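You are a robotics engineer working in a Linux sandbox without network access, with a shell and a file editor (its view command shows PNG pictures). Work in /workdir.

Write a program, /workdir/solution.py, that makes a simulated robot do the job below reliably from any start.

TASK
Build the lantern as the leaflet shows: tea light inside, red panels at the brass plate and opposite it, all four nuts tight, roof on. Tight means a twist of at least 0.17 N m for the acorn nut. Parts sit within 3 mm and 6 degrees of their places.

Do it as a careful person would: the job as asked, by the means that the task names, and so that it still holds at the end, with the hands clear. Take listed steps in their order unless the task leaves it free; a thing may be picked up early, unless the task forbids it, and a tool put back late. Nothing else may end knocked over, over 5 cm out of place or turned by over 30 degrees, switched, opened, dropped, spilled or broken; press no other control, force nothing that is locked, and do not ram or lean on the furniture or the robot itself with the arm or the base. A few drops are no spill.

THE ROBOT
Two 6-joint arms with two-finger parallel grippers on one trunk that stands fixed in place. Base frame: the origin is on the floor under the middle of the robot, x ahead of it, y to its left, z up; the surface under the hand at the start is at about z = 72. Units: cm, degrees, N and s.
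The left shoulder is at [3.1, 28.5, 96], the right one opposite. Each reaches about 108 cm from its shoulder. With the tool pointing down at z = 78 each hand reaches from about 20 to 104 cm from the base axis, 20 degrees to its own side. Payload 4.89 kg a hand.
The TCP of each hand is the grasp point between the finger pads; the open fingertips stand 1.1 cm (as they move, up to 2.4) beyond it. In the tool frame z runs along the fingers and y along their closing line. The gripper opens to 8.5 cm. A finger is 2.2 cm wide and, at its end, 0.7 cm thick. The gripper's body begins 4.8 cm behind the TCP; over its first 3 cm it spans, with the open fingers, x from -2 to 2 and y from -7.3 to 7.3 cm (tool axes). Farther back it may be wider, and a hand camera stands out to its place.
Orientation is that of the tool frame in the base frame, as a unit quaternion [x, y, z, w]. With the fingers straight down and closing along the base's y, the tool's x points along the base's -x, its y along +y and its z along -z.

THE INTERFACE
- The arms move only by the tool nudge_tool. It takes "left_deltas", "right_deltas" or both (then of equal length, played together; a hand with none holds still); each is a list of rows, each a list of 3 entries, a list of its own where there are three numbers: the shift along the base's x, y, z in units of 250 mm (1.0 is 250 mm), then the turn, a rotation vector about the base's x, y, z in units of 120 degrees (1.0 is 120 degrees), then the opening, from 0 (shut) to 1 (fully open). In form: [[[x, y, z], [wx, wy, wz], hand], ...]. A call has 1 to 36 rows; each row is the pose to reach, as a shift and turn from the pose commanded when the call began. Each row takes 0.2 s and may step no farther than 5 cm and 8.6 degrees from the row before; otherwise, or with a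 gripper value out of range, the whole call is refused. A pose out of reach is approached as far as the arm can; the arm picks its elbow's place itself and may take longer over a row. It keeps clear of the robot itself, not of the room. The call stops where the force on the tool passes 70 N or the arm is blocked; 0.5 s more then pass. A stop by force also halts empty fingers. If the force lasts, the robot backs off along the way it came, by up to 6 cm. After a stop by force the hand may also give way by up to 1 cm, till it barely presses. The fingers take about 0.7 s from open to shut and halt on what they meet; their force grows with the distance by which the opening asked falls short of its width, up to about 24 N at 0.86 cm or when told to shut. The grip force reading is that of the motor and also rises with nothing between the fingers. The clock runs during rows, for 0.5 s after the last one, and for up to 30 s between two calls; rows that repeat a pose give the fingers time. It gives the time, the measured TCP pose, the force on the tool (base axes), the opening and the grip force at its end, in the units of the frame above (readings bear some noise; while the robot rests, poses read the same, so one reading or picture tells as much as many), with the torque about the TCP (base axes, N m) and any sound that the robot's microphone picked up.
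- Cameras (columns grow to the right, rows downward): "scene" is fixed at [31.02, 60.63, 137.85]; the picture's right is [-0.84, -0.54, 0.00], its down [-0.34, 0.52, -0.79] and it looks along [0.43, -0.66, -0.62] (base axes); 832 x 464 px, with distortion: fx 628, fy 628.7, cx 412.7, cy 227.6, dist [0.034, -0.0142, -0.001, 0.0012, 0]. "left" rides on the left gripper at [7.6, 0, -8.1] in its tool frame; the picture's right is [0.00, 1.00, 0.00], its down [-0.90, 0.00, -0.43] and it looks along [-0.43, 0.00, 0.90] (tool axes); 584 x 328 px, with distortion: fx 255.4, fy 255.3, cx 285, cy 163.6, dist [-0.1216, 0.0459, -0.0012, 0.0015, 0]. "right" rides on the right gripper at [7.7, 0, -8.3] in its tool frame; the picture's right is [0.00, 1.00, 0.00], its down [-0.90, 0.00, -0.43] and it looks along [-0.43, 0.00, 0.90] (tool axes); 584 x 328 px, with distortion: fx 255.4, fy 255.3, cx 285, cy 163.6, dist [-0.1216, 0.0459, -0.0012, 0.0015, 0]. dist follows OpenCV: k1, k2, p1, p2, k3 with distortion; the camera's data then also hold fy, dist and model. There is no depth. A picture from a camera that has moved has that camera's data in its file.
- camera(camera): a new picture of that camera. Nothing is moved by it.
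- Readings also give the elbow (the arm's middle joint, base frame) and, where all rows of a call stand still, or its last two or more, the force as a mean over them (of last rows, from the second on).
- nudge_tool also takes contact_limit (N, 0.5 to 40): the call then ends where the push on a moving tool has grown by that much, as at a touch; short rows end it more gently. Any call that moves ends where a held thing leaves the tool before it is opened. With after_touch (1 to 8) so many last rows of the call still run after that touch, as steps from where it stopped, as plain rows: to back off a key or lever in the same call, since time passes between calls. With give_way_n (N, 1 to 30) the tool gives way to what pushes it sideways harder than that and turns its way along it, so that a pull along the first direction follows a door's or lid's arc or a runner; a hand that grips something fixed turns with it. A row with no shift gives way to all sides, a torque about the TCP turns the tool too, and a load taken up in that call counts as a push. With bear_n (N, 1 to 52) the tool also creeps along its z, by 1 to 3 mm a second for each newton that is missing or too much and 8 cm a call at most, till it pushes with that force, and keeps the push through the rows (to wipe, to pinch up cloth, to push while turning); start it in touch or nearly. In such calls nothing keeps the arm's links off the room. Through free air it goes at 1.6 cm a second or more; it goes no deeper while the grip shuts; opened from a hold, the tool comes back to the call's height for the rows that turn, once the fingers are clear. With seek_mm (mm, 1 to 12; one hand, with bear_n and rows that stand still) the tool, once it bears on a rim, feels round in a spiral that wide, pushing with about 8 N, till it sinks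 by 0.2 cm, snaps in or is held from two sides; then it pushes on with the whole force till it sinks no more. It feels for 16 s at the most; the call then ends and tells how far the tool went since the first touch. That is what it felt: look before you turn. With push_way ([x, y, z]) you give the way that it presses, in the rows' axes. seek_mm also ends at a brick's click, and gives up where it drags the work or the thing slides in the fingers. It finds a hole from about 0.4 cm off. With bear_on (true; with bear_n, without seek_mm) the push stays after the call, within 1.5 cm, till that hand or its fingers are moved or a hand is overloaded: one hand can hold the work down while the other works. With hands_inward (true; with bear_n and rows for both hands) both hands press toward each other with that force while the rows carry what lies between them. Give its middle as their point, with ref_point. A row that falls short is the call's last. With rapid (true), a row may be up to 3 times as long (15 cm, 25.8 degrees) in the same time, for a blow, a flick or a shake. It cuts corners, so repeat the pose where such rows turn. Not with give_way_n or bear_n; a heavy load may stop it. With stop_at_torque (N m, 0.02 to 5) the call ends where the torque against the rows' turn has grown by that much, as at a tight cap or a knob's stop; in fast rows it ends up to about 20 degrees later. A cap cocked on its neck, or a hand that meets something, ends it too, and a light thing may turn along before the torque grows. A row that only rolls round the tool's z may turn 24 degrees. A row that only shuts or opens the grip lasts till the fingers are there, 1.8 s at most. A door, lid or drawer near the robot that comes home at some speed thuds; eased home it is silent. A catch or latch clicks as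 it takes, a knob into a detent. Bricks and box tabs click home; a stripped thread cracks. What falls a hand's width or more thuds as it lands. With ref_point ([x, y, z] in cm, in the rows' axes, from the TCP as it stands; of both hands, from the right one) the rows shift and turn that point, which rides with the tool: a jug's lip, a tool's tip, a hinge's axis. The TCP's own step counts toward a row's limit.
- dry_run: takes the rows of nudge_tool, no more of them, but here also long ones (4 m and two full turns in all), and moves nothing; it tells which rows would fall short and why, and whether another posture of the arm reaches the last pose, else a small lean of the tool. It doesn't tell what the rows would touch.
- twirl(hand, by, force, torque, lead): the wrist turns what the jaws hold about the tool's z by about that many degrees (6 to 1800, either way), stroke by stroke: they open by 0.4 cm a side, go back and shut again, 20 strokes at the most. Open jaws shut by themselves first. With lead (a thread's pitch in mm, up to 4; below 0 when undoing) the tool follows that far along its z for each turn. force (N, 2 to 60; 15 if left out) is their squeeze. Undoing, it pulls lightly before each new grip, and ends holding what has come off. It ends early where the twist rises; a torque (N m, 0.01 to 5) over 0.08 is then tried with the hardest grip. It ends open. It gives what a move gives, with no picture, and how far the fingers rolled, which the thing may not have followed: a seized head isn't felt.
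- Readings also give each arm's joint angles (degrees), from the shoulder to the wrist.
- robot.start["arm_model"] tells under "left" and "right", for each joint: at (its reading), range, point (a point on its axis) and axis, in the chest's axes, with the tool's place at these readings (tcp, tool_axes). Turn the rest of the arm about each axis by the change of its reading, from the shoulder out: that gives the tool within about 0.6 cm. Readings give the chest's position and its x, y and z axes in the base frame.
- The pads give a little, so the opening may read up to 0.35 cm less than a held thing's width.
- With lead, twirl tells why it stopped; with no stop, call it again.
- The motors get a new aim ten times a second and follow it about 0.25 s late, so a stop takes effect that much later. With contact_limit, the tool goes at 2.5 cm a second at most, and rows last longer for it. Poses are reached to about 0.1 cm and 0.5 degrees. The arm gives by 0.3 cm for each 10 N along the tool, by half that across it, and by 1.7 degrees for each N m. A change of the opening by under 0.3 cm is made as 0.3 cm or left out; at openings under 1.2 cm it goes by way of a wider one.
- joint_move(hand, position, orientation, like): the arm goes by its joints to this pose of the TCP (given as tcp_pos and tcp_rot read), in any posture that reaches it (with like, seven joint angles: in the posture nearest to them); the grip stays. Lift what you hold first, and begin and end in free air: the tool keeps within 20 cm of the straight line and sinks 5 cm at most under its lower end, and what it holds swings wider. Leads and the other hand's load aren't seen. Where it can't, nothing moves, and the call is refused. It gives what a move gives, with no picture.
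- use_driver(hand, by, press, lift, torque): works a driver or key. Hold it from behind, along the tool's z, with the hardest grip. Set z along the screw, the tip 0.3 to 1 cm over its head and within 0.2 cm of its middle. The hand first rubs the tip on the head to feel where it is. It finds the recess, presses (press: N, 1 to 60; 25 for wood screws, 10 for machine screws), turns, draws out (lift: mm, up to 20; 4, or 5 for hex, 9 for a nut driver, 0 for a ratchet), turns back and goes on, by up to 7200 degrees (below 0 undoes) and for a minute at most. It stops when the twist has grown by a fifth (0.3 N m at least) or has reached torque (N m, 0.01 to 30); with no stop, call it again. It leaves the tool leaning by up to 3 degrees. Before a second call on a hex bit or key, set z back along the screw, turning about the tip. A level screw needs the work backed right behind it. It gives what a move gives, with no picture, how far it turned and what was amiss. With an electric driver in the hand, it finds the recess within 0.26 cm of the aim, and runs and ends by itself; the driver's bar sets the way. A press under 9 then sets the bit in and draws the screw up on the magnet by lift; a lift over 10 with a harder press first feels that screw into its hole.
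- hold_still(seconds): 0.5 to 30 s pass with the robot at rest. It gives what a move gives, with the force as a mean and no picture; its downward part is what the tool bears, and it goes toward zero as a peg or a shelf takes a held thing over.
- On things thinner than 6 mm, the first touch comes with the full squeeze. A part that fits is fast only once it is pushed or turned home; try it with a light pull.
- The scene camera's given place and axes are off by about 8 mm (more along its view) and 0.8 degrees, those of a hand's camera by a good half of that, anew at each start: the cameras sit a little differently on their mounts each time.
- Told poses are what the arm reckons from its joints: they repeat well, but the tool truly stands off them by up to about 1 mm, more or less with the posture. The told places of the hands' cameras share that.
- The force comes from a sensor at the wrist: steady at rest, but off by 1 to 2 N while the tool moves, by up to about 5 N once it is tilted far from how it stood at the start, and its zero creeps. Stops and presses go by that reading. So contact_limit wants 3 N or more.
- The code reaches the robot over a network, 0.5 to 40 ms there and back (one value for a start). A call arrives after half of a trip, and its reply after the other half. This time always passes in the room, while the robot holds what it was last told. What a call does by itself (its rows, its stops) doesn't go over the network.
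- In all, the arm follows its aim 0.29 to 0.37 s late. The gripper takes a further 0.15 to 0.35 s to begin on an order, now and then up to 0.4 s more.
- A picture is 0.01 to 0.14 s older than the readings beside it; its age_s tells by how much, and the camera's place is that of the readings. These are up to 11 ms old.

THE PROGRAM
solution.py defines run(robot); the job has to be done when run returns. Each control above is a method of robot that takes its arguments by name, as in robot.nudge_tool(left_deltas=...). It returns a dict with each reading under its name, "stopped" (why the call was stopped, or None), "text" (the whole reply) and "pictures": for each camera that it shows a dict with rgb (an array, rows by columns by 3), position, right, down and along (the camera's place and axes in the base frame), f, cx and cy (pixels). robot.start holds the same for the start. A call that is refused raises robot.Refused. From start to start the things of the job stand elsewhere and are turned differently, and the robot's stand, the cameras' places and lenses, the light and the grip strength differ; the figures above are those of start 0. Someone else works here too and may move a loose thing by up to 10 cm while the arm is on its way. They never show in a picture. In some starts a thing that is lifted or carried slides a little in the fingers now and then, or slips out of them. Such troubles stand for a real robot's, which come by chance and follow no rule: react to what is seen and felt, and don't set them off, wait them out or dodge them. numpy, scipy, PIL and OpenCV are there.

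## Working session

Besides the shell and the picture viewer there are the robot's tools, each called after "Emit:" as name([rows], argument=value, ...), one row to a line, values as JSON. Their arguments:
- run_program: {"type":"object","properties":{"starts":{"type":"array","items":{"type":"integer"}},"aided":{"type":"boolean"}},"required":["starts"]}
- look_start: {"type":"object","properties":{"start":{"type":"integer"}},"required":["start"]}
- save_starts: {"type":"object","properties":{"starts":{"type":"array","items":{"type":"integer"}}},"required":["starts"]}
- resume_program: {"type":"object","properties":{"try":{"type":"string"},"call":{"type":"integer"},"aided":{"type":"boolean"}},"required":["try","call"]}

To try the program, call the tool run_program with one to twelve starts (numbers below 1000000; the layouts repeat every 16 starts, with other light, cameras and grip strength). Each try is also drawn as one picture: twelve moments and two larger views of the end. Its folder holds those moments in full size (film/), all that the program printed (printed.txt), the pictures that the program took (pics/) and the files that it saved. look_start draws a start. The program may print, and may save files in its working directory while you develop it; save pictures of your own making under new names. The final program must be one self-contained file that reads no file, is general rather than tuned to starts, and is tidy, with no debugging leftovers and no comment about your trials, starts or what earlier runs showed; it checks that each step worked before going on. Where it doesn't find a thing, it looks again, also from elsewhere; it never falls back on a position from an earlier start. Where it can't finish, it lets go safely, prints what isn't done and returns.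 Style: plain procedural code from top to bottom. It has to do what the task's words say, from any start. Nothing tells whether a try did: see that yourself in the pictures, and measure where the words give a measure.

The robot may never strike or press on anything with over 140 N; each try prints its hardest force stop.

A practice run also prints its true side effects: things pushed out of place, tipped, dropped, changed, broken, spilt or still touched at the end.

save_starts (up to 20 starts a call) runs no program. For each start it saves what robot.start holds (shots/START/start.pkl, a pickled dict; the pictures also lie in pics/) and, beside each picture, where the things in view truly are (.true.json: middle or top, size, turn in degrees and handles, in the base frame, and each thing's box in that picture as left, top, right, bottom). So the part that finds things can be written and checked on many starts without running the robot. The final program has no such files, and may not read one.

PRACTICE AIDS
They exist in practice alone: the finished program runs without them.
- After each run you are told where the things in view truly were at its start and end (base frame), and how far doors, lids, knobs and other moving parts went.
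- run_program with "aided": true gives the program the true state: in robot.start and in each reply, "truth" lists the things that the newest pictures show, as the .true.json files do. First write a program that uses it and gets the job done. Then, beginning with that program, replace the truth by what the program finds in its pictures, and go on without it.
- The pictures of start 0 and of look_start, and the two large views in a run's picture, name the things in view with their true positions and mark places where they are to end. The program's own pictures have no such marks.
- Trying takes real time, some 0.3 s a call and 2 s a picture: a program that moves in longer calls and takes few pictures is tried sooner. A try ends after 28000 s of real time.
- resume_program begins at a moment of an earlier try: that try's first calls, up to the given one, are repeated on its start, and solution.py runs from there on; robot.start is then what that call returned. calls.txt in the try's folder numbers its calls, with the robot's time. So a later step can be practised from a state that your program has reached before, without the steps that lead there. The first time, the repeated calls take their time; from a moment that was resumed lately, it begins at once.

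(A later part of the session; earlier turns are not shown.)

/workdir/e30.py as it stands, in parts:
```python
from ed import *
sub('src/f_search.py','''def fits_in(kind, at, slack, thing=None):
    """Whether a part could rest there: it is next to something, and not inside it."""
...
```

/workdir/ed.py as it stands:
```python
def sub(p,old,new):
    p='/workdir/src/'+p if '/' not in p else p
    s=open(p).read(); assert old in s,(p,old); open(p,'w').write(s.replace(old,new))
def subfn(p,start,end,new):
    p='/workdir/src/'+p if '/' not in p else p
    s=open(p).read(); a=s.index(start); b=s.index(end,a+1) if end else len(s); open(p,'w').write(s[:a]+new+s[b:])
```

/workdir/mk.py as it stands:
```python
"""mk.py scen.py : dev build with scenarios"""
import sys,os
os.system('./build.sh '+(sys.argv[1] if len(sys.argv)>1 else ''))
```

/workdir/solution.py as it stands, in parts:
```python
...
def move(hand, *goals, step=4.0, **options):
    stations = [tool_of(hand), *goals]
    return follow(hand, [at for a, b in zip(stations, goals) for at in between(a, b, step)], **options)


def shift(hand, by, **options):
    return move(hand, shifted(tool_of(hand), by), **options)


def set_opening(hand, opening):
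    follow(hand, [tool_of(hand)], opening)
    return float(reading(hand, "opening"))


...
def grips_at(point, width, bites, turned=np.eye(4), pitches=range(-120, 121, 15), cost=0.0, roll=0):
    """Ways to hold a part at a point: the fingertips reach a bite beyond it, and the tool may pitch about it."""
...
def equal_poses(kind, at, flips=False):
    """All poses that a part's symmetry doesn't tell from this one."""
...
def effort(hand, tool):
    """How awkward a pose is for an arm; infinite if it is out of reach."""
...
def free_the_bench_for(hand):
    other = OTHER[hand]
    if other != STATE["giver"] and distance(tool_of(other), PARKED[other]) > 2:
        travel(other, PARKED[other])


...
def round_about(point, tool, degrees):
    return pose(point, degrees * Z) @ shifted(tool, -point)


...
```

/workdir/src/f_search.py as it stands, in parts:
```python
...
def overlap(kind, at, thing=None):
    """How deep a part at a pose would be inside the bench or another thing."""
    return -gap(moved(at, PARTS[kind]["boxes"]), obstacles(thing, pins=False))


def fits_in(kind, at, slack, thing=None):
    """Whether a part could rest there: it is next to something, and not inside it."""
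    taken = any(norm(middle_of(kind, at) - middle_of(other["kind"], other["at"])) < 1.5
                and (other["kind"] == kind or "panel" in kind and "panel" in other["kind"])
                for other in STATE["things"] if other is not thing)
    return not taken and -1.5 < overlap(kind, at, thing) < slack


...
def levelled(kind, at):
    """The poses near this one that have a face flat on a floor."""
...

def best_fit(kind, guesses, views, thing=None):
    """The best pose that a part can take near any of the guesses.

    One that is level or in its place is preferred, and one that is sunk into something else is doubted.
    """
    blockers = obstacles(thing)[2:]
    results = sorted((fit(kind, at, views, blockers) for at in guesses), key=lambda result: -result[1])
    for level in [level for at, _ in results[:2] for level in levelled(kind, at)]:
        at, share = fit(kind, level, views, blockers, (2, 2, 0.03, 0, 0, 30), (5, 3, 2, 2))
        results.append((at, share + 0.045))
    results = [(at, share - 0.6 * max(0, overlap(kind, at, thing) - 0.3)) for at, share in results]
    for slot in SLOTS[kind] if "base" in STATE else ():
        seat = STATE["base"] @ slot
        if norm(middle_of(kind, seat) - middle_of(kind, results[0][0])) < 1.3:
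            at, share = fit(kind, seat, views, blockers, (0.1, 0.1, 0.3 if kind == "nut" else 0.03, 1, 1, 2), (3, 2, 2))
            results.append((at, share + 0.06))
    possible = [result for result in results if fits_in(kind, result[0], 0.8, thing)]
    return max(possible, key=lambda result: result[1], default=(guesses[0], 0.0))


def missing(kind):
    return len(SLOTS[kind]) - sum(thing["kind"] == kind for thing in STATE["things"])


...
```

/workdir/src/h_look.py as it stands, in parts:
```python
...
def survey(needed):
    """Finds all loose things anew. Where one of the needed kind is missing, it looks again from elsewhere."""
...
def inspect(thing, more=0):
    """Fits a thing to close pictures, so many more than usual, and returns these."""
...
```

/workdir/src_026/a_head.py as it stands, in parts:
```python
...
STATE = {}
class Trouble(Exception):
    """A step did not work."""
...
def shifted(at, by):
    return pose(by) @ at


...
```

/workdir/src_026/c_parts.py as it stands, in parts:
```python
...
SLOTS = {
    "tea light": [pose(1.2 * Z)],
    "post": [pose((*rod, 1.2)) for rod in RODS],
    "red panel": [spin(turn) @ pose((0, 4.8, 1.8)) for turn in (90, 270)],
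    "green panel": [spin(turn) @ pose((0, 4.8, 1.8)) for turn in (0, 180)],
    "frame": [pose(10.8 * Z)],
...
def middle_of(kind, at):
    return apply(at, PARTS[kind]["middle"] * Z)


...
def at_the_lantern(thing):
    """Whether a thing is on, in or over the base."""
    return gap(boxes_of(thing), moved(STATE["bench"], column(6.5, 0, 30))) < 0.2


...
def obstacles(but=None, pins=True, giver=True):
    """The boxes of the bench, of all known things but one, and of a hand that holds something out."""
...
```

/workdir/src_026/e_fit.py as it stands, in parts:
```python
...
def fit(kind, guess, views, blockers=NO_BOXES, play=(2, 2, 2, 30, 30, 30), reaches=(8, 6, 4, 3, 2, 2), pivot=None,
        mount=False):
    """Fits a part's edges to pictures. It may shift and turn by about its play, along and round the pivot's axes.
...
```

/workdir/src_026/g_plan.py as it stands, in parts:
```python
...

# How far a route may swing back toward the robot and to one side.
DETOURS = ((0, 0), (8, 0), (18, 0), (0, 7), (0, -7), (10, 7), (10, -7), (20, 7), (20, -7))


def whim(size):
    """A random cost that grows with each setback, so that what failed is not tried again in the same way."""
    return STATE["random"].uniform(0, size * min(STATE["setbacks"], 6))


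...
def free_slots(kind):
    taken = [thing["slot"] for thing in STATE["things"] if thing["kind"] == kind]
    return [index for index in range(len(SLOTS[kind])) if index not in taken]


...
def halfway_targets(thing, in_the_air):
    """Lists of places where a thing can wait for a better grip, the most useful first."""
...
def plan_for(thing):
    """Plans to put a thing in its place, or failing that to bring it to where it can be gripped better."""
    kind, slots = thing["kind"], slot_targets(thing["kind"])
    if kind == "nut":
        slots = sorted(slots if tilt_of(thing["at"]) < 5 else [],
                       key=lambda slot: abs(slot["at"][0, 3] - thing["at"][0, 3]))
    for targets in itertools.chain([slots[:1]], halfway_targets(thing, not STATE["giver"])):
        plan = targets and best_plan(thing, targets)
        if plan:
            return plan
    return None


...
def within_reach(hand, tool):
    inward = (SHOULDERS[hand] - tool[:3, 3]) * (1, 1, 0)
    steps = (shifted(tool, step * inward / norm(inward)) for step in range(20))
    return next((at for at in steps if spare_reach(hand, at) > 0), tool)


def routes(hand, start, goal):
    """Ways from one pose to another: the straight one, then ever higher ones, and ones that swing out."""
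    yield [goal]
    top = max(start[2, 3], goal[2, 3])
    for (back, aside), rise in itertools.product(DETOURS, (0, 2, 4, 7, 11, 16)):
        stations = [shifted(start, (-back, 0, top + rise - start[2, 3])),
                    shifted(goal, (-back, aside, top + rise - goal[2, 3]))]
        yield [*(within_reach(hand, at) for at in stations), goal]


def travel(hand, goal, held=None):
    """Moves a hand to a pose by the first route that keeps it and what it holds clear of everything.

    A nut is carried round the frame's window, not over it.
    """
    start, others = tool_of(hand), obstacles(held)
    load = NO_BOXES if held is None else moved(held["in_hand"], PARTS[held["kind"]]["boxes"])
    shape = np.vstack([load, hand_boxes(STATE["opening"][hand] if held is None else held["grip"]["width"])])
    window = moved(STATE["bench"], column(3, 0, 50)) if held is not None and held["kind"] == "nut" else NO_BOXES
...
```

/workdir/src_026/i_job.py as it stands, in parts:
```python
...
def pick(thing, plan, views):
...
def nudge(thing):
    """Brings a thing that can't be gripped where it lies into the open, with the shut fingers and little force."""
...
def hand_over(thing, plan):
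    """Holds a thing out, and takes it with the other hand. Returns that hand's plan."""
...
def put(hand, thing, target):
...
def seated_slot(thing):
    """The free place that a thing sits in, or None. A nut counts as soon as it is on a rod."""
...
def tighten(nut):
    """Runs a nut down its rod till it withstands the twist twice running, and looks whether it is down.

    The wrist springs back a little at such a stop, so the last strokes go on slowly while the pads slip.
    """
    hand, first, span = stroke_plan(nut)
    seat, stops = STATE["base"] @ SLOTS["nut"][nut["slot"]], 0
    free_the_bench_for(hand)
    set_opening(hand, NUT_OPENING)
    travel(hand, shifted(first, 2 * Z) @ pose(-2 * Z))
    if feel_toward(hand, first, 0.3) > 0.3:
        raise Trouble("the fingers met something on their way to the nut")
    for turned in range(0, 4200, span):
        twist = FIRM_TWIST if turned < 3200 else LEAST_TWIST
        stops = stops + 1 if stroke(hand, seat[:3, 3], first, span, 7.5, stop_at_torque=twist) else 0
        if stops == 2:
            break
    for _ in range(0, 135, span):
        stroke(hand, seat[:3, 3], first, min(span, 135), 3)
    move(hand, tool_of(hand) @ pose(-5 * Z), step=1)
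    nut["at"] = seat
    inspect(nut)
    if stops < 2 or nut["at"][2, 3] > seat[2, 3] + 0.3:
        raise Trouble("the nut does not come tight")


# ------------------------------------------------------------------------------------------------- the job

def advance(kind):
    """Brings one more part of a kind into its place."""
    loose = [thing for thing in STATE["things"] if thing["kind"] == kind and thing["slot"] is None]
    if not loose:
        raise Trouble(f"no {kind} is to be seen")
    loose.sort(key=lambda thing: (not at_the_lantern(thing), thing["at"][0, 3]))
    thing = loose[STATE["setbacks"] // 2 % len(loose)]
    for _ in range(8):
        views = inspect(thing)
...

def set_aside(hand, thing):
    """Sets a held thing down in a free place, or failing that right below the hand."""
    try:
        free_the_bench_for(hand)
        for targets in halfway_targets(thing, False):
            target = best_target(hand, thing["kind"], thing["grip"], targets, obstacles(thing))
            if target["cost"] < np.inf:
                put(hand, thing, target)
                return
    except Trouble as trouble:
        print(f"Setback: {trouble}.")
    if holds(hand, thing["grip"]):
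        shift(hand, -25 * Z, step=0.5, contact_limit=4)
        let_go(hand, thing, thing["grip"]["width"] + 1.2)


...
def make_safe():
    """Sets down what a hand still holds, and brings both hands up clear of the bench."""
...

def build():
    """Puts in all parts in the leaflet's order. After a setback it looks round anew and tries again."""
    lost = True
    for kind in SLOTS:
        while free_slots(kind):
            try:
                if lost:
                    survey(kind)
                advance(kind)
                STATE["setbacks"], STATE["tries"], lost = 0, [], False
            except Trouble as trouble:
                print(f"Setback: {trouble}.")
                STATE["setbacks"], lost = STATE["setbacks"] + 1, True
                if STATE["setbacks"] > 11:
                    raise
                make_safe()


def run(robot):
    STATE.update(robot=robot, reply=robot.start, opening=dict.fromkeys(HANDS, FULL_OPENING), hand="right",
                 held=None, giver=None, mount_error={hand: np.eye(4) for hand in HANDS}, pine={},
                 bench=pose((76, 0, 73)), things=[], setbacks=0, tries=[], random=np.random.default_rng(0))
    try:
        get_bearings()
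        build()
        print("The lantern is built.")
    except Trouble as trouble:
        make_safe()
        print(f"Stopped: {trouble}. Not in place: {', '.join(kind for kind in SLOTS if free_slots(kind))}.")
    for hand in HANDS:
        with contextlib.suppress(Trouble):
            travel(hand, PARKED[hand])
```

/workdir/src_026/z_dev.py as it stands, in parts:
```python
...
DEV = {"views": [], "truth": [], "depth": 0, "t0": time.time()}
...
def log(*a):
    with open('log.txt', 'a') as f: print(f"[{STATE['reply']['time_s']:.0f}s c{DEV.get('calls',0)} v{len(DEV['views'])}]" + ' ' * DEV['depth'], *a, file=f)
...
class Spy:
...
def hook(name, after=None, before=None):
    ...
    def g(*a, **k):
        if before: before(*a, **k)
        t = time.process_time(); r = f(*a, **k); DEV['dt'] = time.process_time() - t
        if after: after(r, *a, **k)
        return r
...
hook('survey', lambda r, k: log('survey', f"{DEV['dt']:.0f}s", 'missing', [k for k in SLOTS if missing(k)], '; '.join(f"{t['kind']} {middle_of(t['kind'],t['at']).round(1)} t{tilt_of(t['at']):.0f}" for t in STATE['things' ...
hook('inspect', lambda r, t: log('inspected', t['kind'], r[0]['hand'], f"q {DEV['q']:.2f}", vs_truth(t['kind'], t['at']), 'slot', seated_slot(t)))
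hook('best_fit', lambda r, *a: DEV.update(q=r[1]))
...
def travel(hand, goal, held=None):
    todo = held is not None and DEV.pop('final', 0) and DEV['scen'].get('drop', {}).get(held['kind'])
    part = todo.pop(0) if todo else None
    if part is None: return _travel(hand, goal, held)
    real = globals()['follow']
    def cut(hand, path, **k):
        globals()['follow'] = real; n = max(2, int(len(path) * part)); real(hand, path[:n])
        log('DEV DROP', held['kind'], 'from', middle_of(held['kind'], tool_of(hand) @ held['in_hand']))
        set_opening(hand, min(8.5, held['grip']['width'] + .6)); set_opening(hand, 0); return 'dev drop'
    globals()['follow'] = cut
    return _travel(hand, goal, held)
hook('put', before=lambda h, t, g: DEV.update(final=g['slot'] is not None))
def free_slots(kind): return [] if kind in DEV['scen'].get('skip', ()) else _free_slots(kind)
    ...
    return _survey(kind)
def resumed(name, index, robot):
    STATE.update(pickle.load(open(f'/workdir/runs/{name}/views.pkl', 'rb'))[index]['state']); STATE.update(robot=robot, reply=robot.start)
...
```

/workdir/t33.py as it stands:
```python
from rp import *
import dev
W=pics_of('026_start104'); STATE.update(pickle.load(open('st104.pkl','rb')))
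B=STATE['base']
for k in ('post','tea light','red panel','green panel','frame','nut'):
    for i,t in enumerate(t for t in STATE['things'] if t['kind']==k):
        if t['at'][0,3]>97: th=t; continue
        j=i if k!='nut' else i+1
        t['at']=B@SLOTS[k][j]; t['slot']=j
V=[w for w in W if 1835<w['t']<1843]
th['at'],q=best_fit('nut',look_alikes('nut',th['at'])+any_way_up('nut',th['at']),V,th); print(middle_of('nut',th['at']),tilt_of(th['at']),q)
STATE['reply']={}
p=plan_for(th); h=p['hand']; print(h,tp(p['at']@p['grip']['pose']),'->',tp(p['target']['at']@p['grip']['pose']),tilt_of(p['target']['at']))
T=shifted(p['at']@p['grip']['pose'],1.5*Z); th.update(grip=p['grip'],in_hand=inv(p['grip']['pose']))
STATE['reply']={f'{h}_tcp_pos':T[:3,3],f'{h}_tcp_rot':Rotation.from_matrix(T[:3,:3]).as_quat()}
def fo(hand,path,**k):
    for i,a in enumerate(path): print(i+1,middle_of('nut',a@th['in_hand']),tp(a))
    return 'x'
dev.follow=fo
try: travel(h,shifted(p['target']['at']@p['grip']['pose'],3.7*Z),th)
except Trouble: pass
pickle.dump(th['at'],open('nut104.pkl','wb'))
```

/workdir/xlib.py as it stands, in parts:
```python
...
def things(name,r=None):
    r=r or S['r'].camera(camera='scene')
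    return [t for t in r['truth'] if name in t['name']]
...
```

```bash
cd /workdir && cat > e31.py <<'E'
from ed import *
subfn('src/f_search.py','def best_fit(','def missing(','''def best_fit(kind, guesses, views, thing=None):
    """The best pose that a part can take near any of the guesses, and the share of its edges seen there.

    A pose that is level or in the part's place is preferred, and one that is sunk into something else is doubted.
    """
    blockers = obstacles(thing)[2:]
    results = sorted((fit(kind, at, views, blockers) for at in guesses), key=lambda result: -result[1])
    for level in [level for at, _ in results[:2] for level in levelled(kind, at)]:
        at, share = fit(kind, level, views, blockers, (2, 2, 0.03, 0, 0, 30), (5, 3, 2, 2))
        results.append((at, share + 0.045))
    ranked = [(share - 0.6 * max(0, overlap(kind, at, thing) - 0.3), at, share) for at, share in results]
    for seat in (STATE["base"] @ slot for slot in SLOTS[kind]):
        if norm(middle_of(kind, seat) - middle_of(kind, results[0][0])) < 1.5:
            at, share = fit(kind, seat, views, blockers, (0.1, 0.1, 0.3 if kind == "nut" else 0.03, 1, 1, 2), (3, 2, 2))
            ranked.append((share + 0.06, at, share + 0.06))
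    possible = [option for option in ranked if fits_in(kind, option[1], 0.8, thing)]
    return max(possible, key=lambda option: option[0], default=(0, guesses[0], 0.0))[1:]


''')
sub('src/g_plan.py','''    for targets in itertools.chain([slots[:1]], halfway_targets(thing, not STATE["giver"])):
''','''    for targets in itertools.chain(([slot] for slot in slots), halfway_targets(thing, not STATE["giver"])):
''')
sub('src/g_plan.py','''# How far a route may swing back toward the robot and to one side.
DETOURS = ((0, 0), (8, 0), (18, 0), (0, 7), (0, -7), (10, 7), (10, -7), (20, 7), (20, -7))
''','''# How far a route may rise, and swing back toward the robot and to one side; the low and short ones come first.
SWINGS = ((0, 0), (8, 0), (18, 0), (0, 7), (0, -7), (0, 14), (0, -14), (10, 7), (10, -7), (20, 7), (20, -7))
DETOURS = sorted(((rise, *swing) for rise in (0, 2, 4, 7, 11, 16) for swing in SWINGS),
                 key=lambda detour: detour[0] + norm(detour[1:]) / 2)
''')
subfn('src/g_plan.py','def routes(','def travel(','''def routes(hand, start, goal, loaded):
    """Ways from one pose to another: the straight one, then detours. A load doesn't swing out to the table's edge."""
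    yield [goal]
    top, front = max(start[2, 3], goal[2, 3]), min(start[0, 3], goal[0, 3]) - STATE["bench"][0, 3]
    for rise, back, aside in DETOURS:
        if not (loaded and back and front - back < -30):
            stations = [shifted(start, (-back, 0, top + rise - start[2, 3])),
                        shifted(goal, (-back, aside, top + rise - goal[2, 3]))]
            yield [*(within_reach(hand, at) for at in stations), goal]


''')
sub('src/g_plan.py','routes(hand, start, goal):\n        margin','routes(hand, start, goal, held is not None):\n        margin')
subfn('src/i_job.py','def advance(','def set_aside(','''def look_for_slot(thing):
    """Looks whether a thing sits in a free place. One that seems to miss it is looked at again, from more sides."""
    views = inspect(thing)
    if seated_slot(thing) is None and at_the_lantern(thing):
        views = inspect(thing, 2)
    thing["slot"] = seated_slot(thing)
    if thing["slot"] is not None:
        thing["at"] = STATE["base"] @ SLOTS[thing["kind"]][thing["slot"]]
    return views


def check_posts():
    """A part that jammed may have lifted a post out of its socket. A post that is hidden is taken to be in place."""
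    for post in (thing for thing in STATE["things"] if thing["kind"] == "post"):
        before, post["slot"] = dict(post), None
        try:
            look_for_slot(post)
        except Trouble:
            post.update(before)


def advance(kind):
    """Brings one more part of a kind into its place."""
    loose = [thing for thing in STATE["things"] if thing["kind"] == kind and thing["slot"] is None]
    if not loose:
        raise Trouble(f"no {kind} is to be seen")
    loose.sort(key=lambda thing: (not at_the_lantern(thing), thing["at"][0, 3]))
    thing = loose[STATE["setbacks"] // 2 % len(loose)]
    for _ in range(8):
        views = look_for_slot(thing)
        if thing["slot"] is None:
            plan = plan_for(thing)
            if plan is None:
                nudge(thing)
                raise Trouble(f"the {kind} had to be nudged into the open")
            pick(thing, plan, views)
            if plan["target"]["giver"]:
                plan = hand_over(thing, plan)
            put(plan["hand"], thing, plan["target"])
        if thing["slot"] is not None:
            break
    else:
        raise Trouble(f"the {kind} does not stay in its place")
    if kind == "nut":
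        try:
            tighten(thing)
        except Trouble:
            thing["slot"] = None
            raise


''')
sub('src/i_job.py','''        raise Trouble("the nut does not come tight")
''','''        raise Trouble("the nut does not come tight")
    nut["at"] = seat
''')
subfn('src/i_job.py','def build(','def run(','''def still_to_place():
    """The kind of each part that is not yet in its place, in the leaflet's order."""
    return [kind for kind in SLOTS for _ in free_slots(kind)]


def build():
    """Puts in all parts. After a setback it looks round anew and tries again."""
    lost, fewest = True, len(still_to_place())
    while still_to_place():
        kind = still_to_place()[0]
        try:
            if lost:
                survey(kind)
            if lost and STATE["setbacks"] % 3 == 2 and kind in ("red panel", "green panel", "frame"):
                check_posts()
            advance(still_to_place()[0])
            lost = False
            if len(still_to_place()) < fewest:
                STATE["setbacks"], STATE["tries"], fewest = 0, [], len(still_to_place())
        except Trouble as trouble:
            print(f"Setback: {trouble}.")
            STATE["setbacks"], lost = STATE["setbacks"] + 1, True
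            if STATE["setbacks"] > 11:
                raise
            make_safe()


''')
sub('src/i_job.py',"{', '.join(kind for kind in SLOTS if free_slots(kind))}","{', '.join(still_to_place())}")
E
python3 e31.py; grep -n "best_fit\|\"base\" in STATE" src/*.py; python3 t33.py | cut -c1-90
```

```text
src/f_search.py:112:def best_fit(kind, guesses, views, thing=None):
src/f_search.py:139:        found = [best_fit(kind, look_alikes(kind, at), views) for at in guesses if fits_in(kind, at, 1.3)]
src/h_look.py:159:            at, share = best_fit(kind, look_alikes(kind, at) + any_way_up(kind, at), views, thing)
src/z_dev.py:53:hook('best_fit', lambda r, *a: DEV.update(q=r[1]))
[99.22 -4.37 73.17] 123.00000005291245 0.859449481436191
right [98.19 -4.33 74.92] yaw -2 lean [ -1. -27.] -> [58.87 -0.09 74.92] yaw -0 lean [ -0.
1 [99.22 -4.37 76.77] [98.19 -4.33 78.52] yaw -2 lean [ -1. -27.]
2 [99.22 -4.37 78.87] [98.19 -4.33 80.62] yaw -2 lean [ -1. -27.]
3 [99.22 -4.37 78.87] [98.19 -4.33 80.62] yaw -2 lean [ -1. -27.]
4 [96.42 -4.57 78.87] [95.38 -4.53 80.62] yaw -2 lean [ -1. -27.]
5 [93.61 -4.76 78.87] [92.57 -4.73 80.62] yaw -2 lean [ -1. -27.]
6 [90.8  -4.96 78.87] [89.77 -4.92 80.62] yaw -2 lean [ -1. -27.]
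7 [87.99 -5.15 78.87] [86.96 -5.12 80.62] yaw -2 lean [ -1. -27.]
8 [85.18 -5.34 78.87] [84.15 -5.32 80.62] yaw -2 lean [ -1. -27.]
9 [82.38 -5.54 78.87] [81.34 -5.51 80.62] yaw -1 lean [ -1. -27.]
10 [79.57 -5.73 78.87] [78.53 -5.71 80.62] yaw -1 lean [ -1. -27.]
11 [76.76 -5.93 78.87] [75.72 -5.91 80.62] yaw -1 lean [ -0. -27.]
12 [73.95 -6.12 78.87] [72.92 -6.11 80.62] yaw -1 lean [ -0. -27.]
13 [71.14 -6.31 78.87] [70.11 -6.3  80.62] yaw -1 lean [ -0. -27.]
14 [68.33 -6.51 78.87] [67.3  -6.5  80.62] yaw -1 lean [ -0. -27.]
15 [65.53 -6.7  78.87] [64.49 -6.7  80.62] yaw -0 lean [ -0. -27.]
16 [62.72 -6.9  78.87] [61.68 -6.89 80.62] yaw -0 lean [ -0. -27.]
17 [59.91 -7.09 78.87] [58.87 -7.09 80.62] yaw -0 lean [ -0. -27.]
18 [59.91 -7.09 78.87] [58.87 -7.09 80.62] yaw -0 lean [ -0. -27.]
19 [59.91 -4.76 78.2 ] [58.87 -4.76 79.96] yaw -0 lean [ -0. -27.]
20 [59.91 -2.42 77.53] [58.87 -2.42 79.29] yaw -0 lean [ -0. -27.]
21 [59.91 -0.09 76.87] [58.87 -0.09 78.62] yaw -0 lean [ -0. -27.]
22 [59.91 -0.09 76.87] [58.87 -0.09 78.62] yaw -0 lean [ -0. -27.]
```

```bash
cd /workdir && cat > e32.py <<'E'
from ed import *
f='src/z_dev.py'
sub(f,"hook('inspect', lambda r, t: log(","hook('inspect', lambda r, t, *a: log(")
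sub(f,"todo = held is not None and DEV.pop('final', 0) and DEV['scen'].get('drop', {}).get(held['kind'])","todo = held is not None and DEV['scen'].get(DEV.pop('final', 0), {}).get(held['kind'])")
sub(f,"DEV.update(final=g['slot'] is not None))","DEV.update(final='drop' if g['slot'] is not None else 'hdrop'))")
sub(f,"def resumed(","""_advance, _tighten = advance, tighten
def tighten(nut): return None if DEV['scen'].get('notight') else _tighten(nut)
def advance(kind):
    S = DEV['scen']
    if S.get('twist', (None,))[0] == kind:
        _, slot, deg = S.pop('twist'); hand = 'left'
        post = next(t for t in STATE['things'] if t['kind'] == 'post' and t['slot'] == slot)
        T = min((a @ grips_at((0, 0, 8.0), 2.0, (1.4,), pitches=(0,))[0]['pose'] for a in equal_poses('post', post['at'])), key=lambda T: effort(hand, T))
        free_the_bench_for(hand); set_opening(hand, 3.6); travel(hand, shifted(T, 5 * Z)); move(hand, T, step=1); set_opening(hand, 0)
        move(hand, shifted(T, 1.0 * Z), step=.3); U = round_about(T[:3, 3], shifted(T, 1.0 * Z), deg); move(hand, U); move(hand, shifted(U, -.3 * Z)); set_opening(hand, 3.6); shift(hand, 6 * Z, step=1)
        STATE['setbacks'] = 1; log('DEV TWIST')
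    if STATE['reply']['time_s'] > S.get('stop', 1e9): raise RuntimeError('dev stop')
    return _advance(kind)
def resumed(""")
E
python3 e32.py; cat > s2.py <<'E'
P = ('red panel', 'green panel'); L = ('frame', 'nut', 'roof'); N = None; T = 'tea light'
NU = dict(skip=(T, *P, 'roof'), stop=1250, tilted=1, notight=1)
SCEN = {103: dict(skip=('nut',), stop=1250),
        110: dict(skip=(T, *L), stop=1250, twist=('red panel', 1, 35)),
        114: dict(skip=(T, *L), stop=1250, twist=('red panel', 0, -25)),
        104: dict(NU, hdrop={'nut': [.5, N, .7, N, .3]}, drop={'nut': [.6, N, .75, N, .8]}),
        112: dict(NU, hdrop={'nut': [.8, N, .4, .6]}, drop={'nut': [N, .7, N, .85]}),
        125: dict(NU, hdrop={'nut': [.3, .9]}, drop={'nut': [.7, .8, N, .5]}),
        124: dict(skip=(T, *P, 'roof'), stop=1250),
        113: dict(skip=L, stop=1250, drop={'red panel': [.85, N, .95], 'green panel': [.75, N, .9]}),
        121: dict(skip=L, stop=1250, drop={'red panel': [.9, N, .7], 'green panel': [.99, N, .8]}),
        119: dict(skip=L, stop=1250, drop={'red panel': [N, .8], 'green panel': [.85, .9, N, .95]})}
E
cat build.sh; python3 mk.py s2.py; sed -i 's/loose.sort(key=lambda thing: (not at_the_lantern(thing), thing\["at"\]\[0, 3\]))/loose.sort(key=lambda thing: (not at_the_lantern(thing), -tilt_of(thing["at"]) if DEV["scen"].get("tilted") else thing["at"][0, 3]))/' solution.py; grep -n "loose.sort" solution.py; python3 -c "import solution; print(solution.DETOURS[:14])"; awk 'length>120' src/[a-x]*.py
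```

```text
#!/bin/bash
# build.sh [final | extra.py]
cd /workdir
if [ "$1" = final ]; then cat src/[a-x]*.py > solution.py; else cat src/[a-x]*.py src/z_dev.py $1 > solution.py; fi
python3 -m pyflakes solution.py 2>/dev/null; python3 -c "import solution"
1469:    loose.sort(key=lambda thing: (not at_the_lantern(thing), -tilt_of(thing["at"]) if DEV["scen"].get("tilted") else thing["at"][0, 3]))
[(0, 0, 0), (2, 0, 0), (0, 0, 7), (0, 0, -7), (0, 8, 0), (4, 0, 0), (2, 0, 7), (2, 0, -7), (2, 8, 0), (0, 10, 7), (0, 10, -7), (0, 0, 14), (0, 0, -14), (7, 0, 0)]
```

```bash
cd /workdir && cat > e33.py <<'E'
from ed import *
subfn('src/g_plan.py','# How far a route may rise','\n\ndef whim','''# How far a route may rise, and swing back toward the robot and to one side.
SWINGS = ((0, 0), (8, 0), (18, 0), (0, 7), (0, -7), (0, 14), (0, -14), (10, 7), (10, -7), (20, 7), (20, -7))
DETOURS = [(rise, *swing) for rise in (0, 2, 4, 7, 11, 16) for swing in SWINGS]
''')
sub('src/g_plan.py','''    """Ways from one pose to another: the straight one, then detours. A load doesn't swing out to the table's edge."""
''','''    """Ways from one pose to another: the straight one, then detours.

    An empty hand rather goes over things. A load rather stays low and goes round them, but not by the table's edge.
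    """
''')
sub('src/g_plan.py','''    for rise, back, aside in DETOURS:
''','''    for rise, back, aside in sorted(DETOURS, key=lambda way: way[0] * (2 if loaded else 0.4) + norm(way[1:])):
''')
E
python3 e33.py; sed -n '/^# How far a route/,/^def whim/p' src/g_plan.py; python3 mk.py s2.py; sed -i 's/loose.sort(key=lambda thing: (not at_the_lantern(thing), thing\["at"\]\[0, 3\]))/loose.sort(key=lambda thing: (not at_the_lantern(thing), -tilt_of(thing["at"]) if DEV["scen"].get("tilted") else thing["at"][0, 3]))/' solution.py; python3 t33.py | sed -n '5p;12p'
```

```text
# How far a route may rise, and swing back toward the robot and to one side.
SWINGS = ((0, 0), (8, 0), (18, 0), (0, 7), (0, -7), (0, 14), (0, -14), (10, 7), (10, -7), (20, 7), (20, -7))
DETOURS = [(rise, *swing) for rise in (0, 2, 4, 7, 11, 16) for swing in SWINGS]


def whim(size):
3 [99.22 -4.37 78.87] [98.19 -4.33 80.62] yaw -2 lean [ -1. -27.]
10 [79.57 -5.73 78.87] [78.53 -5.71 80.62] yaw -1 lean [ -1. -27.]
```

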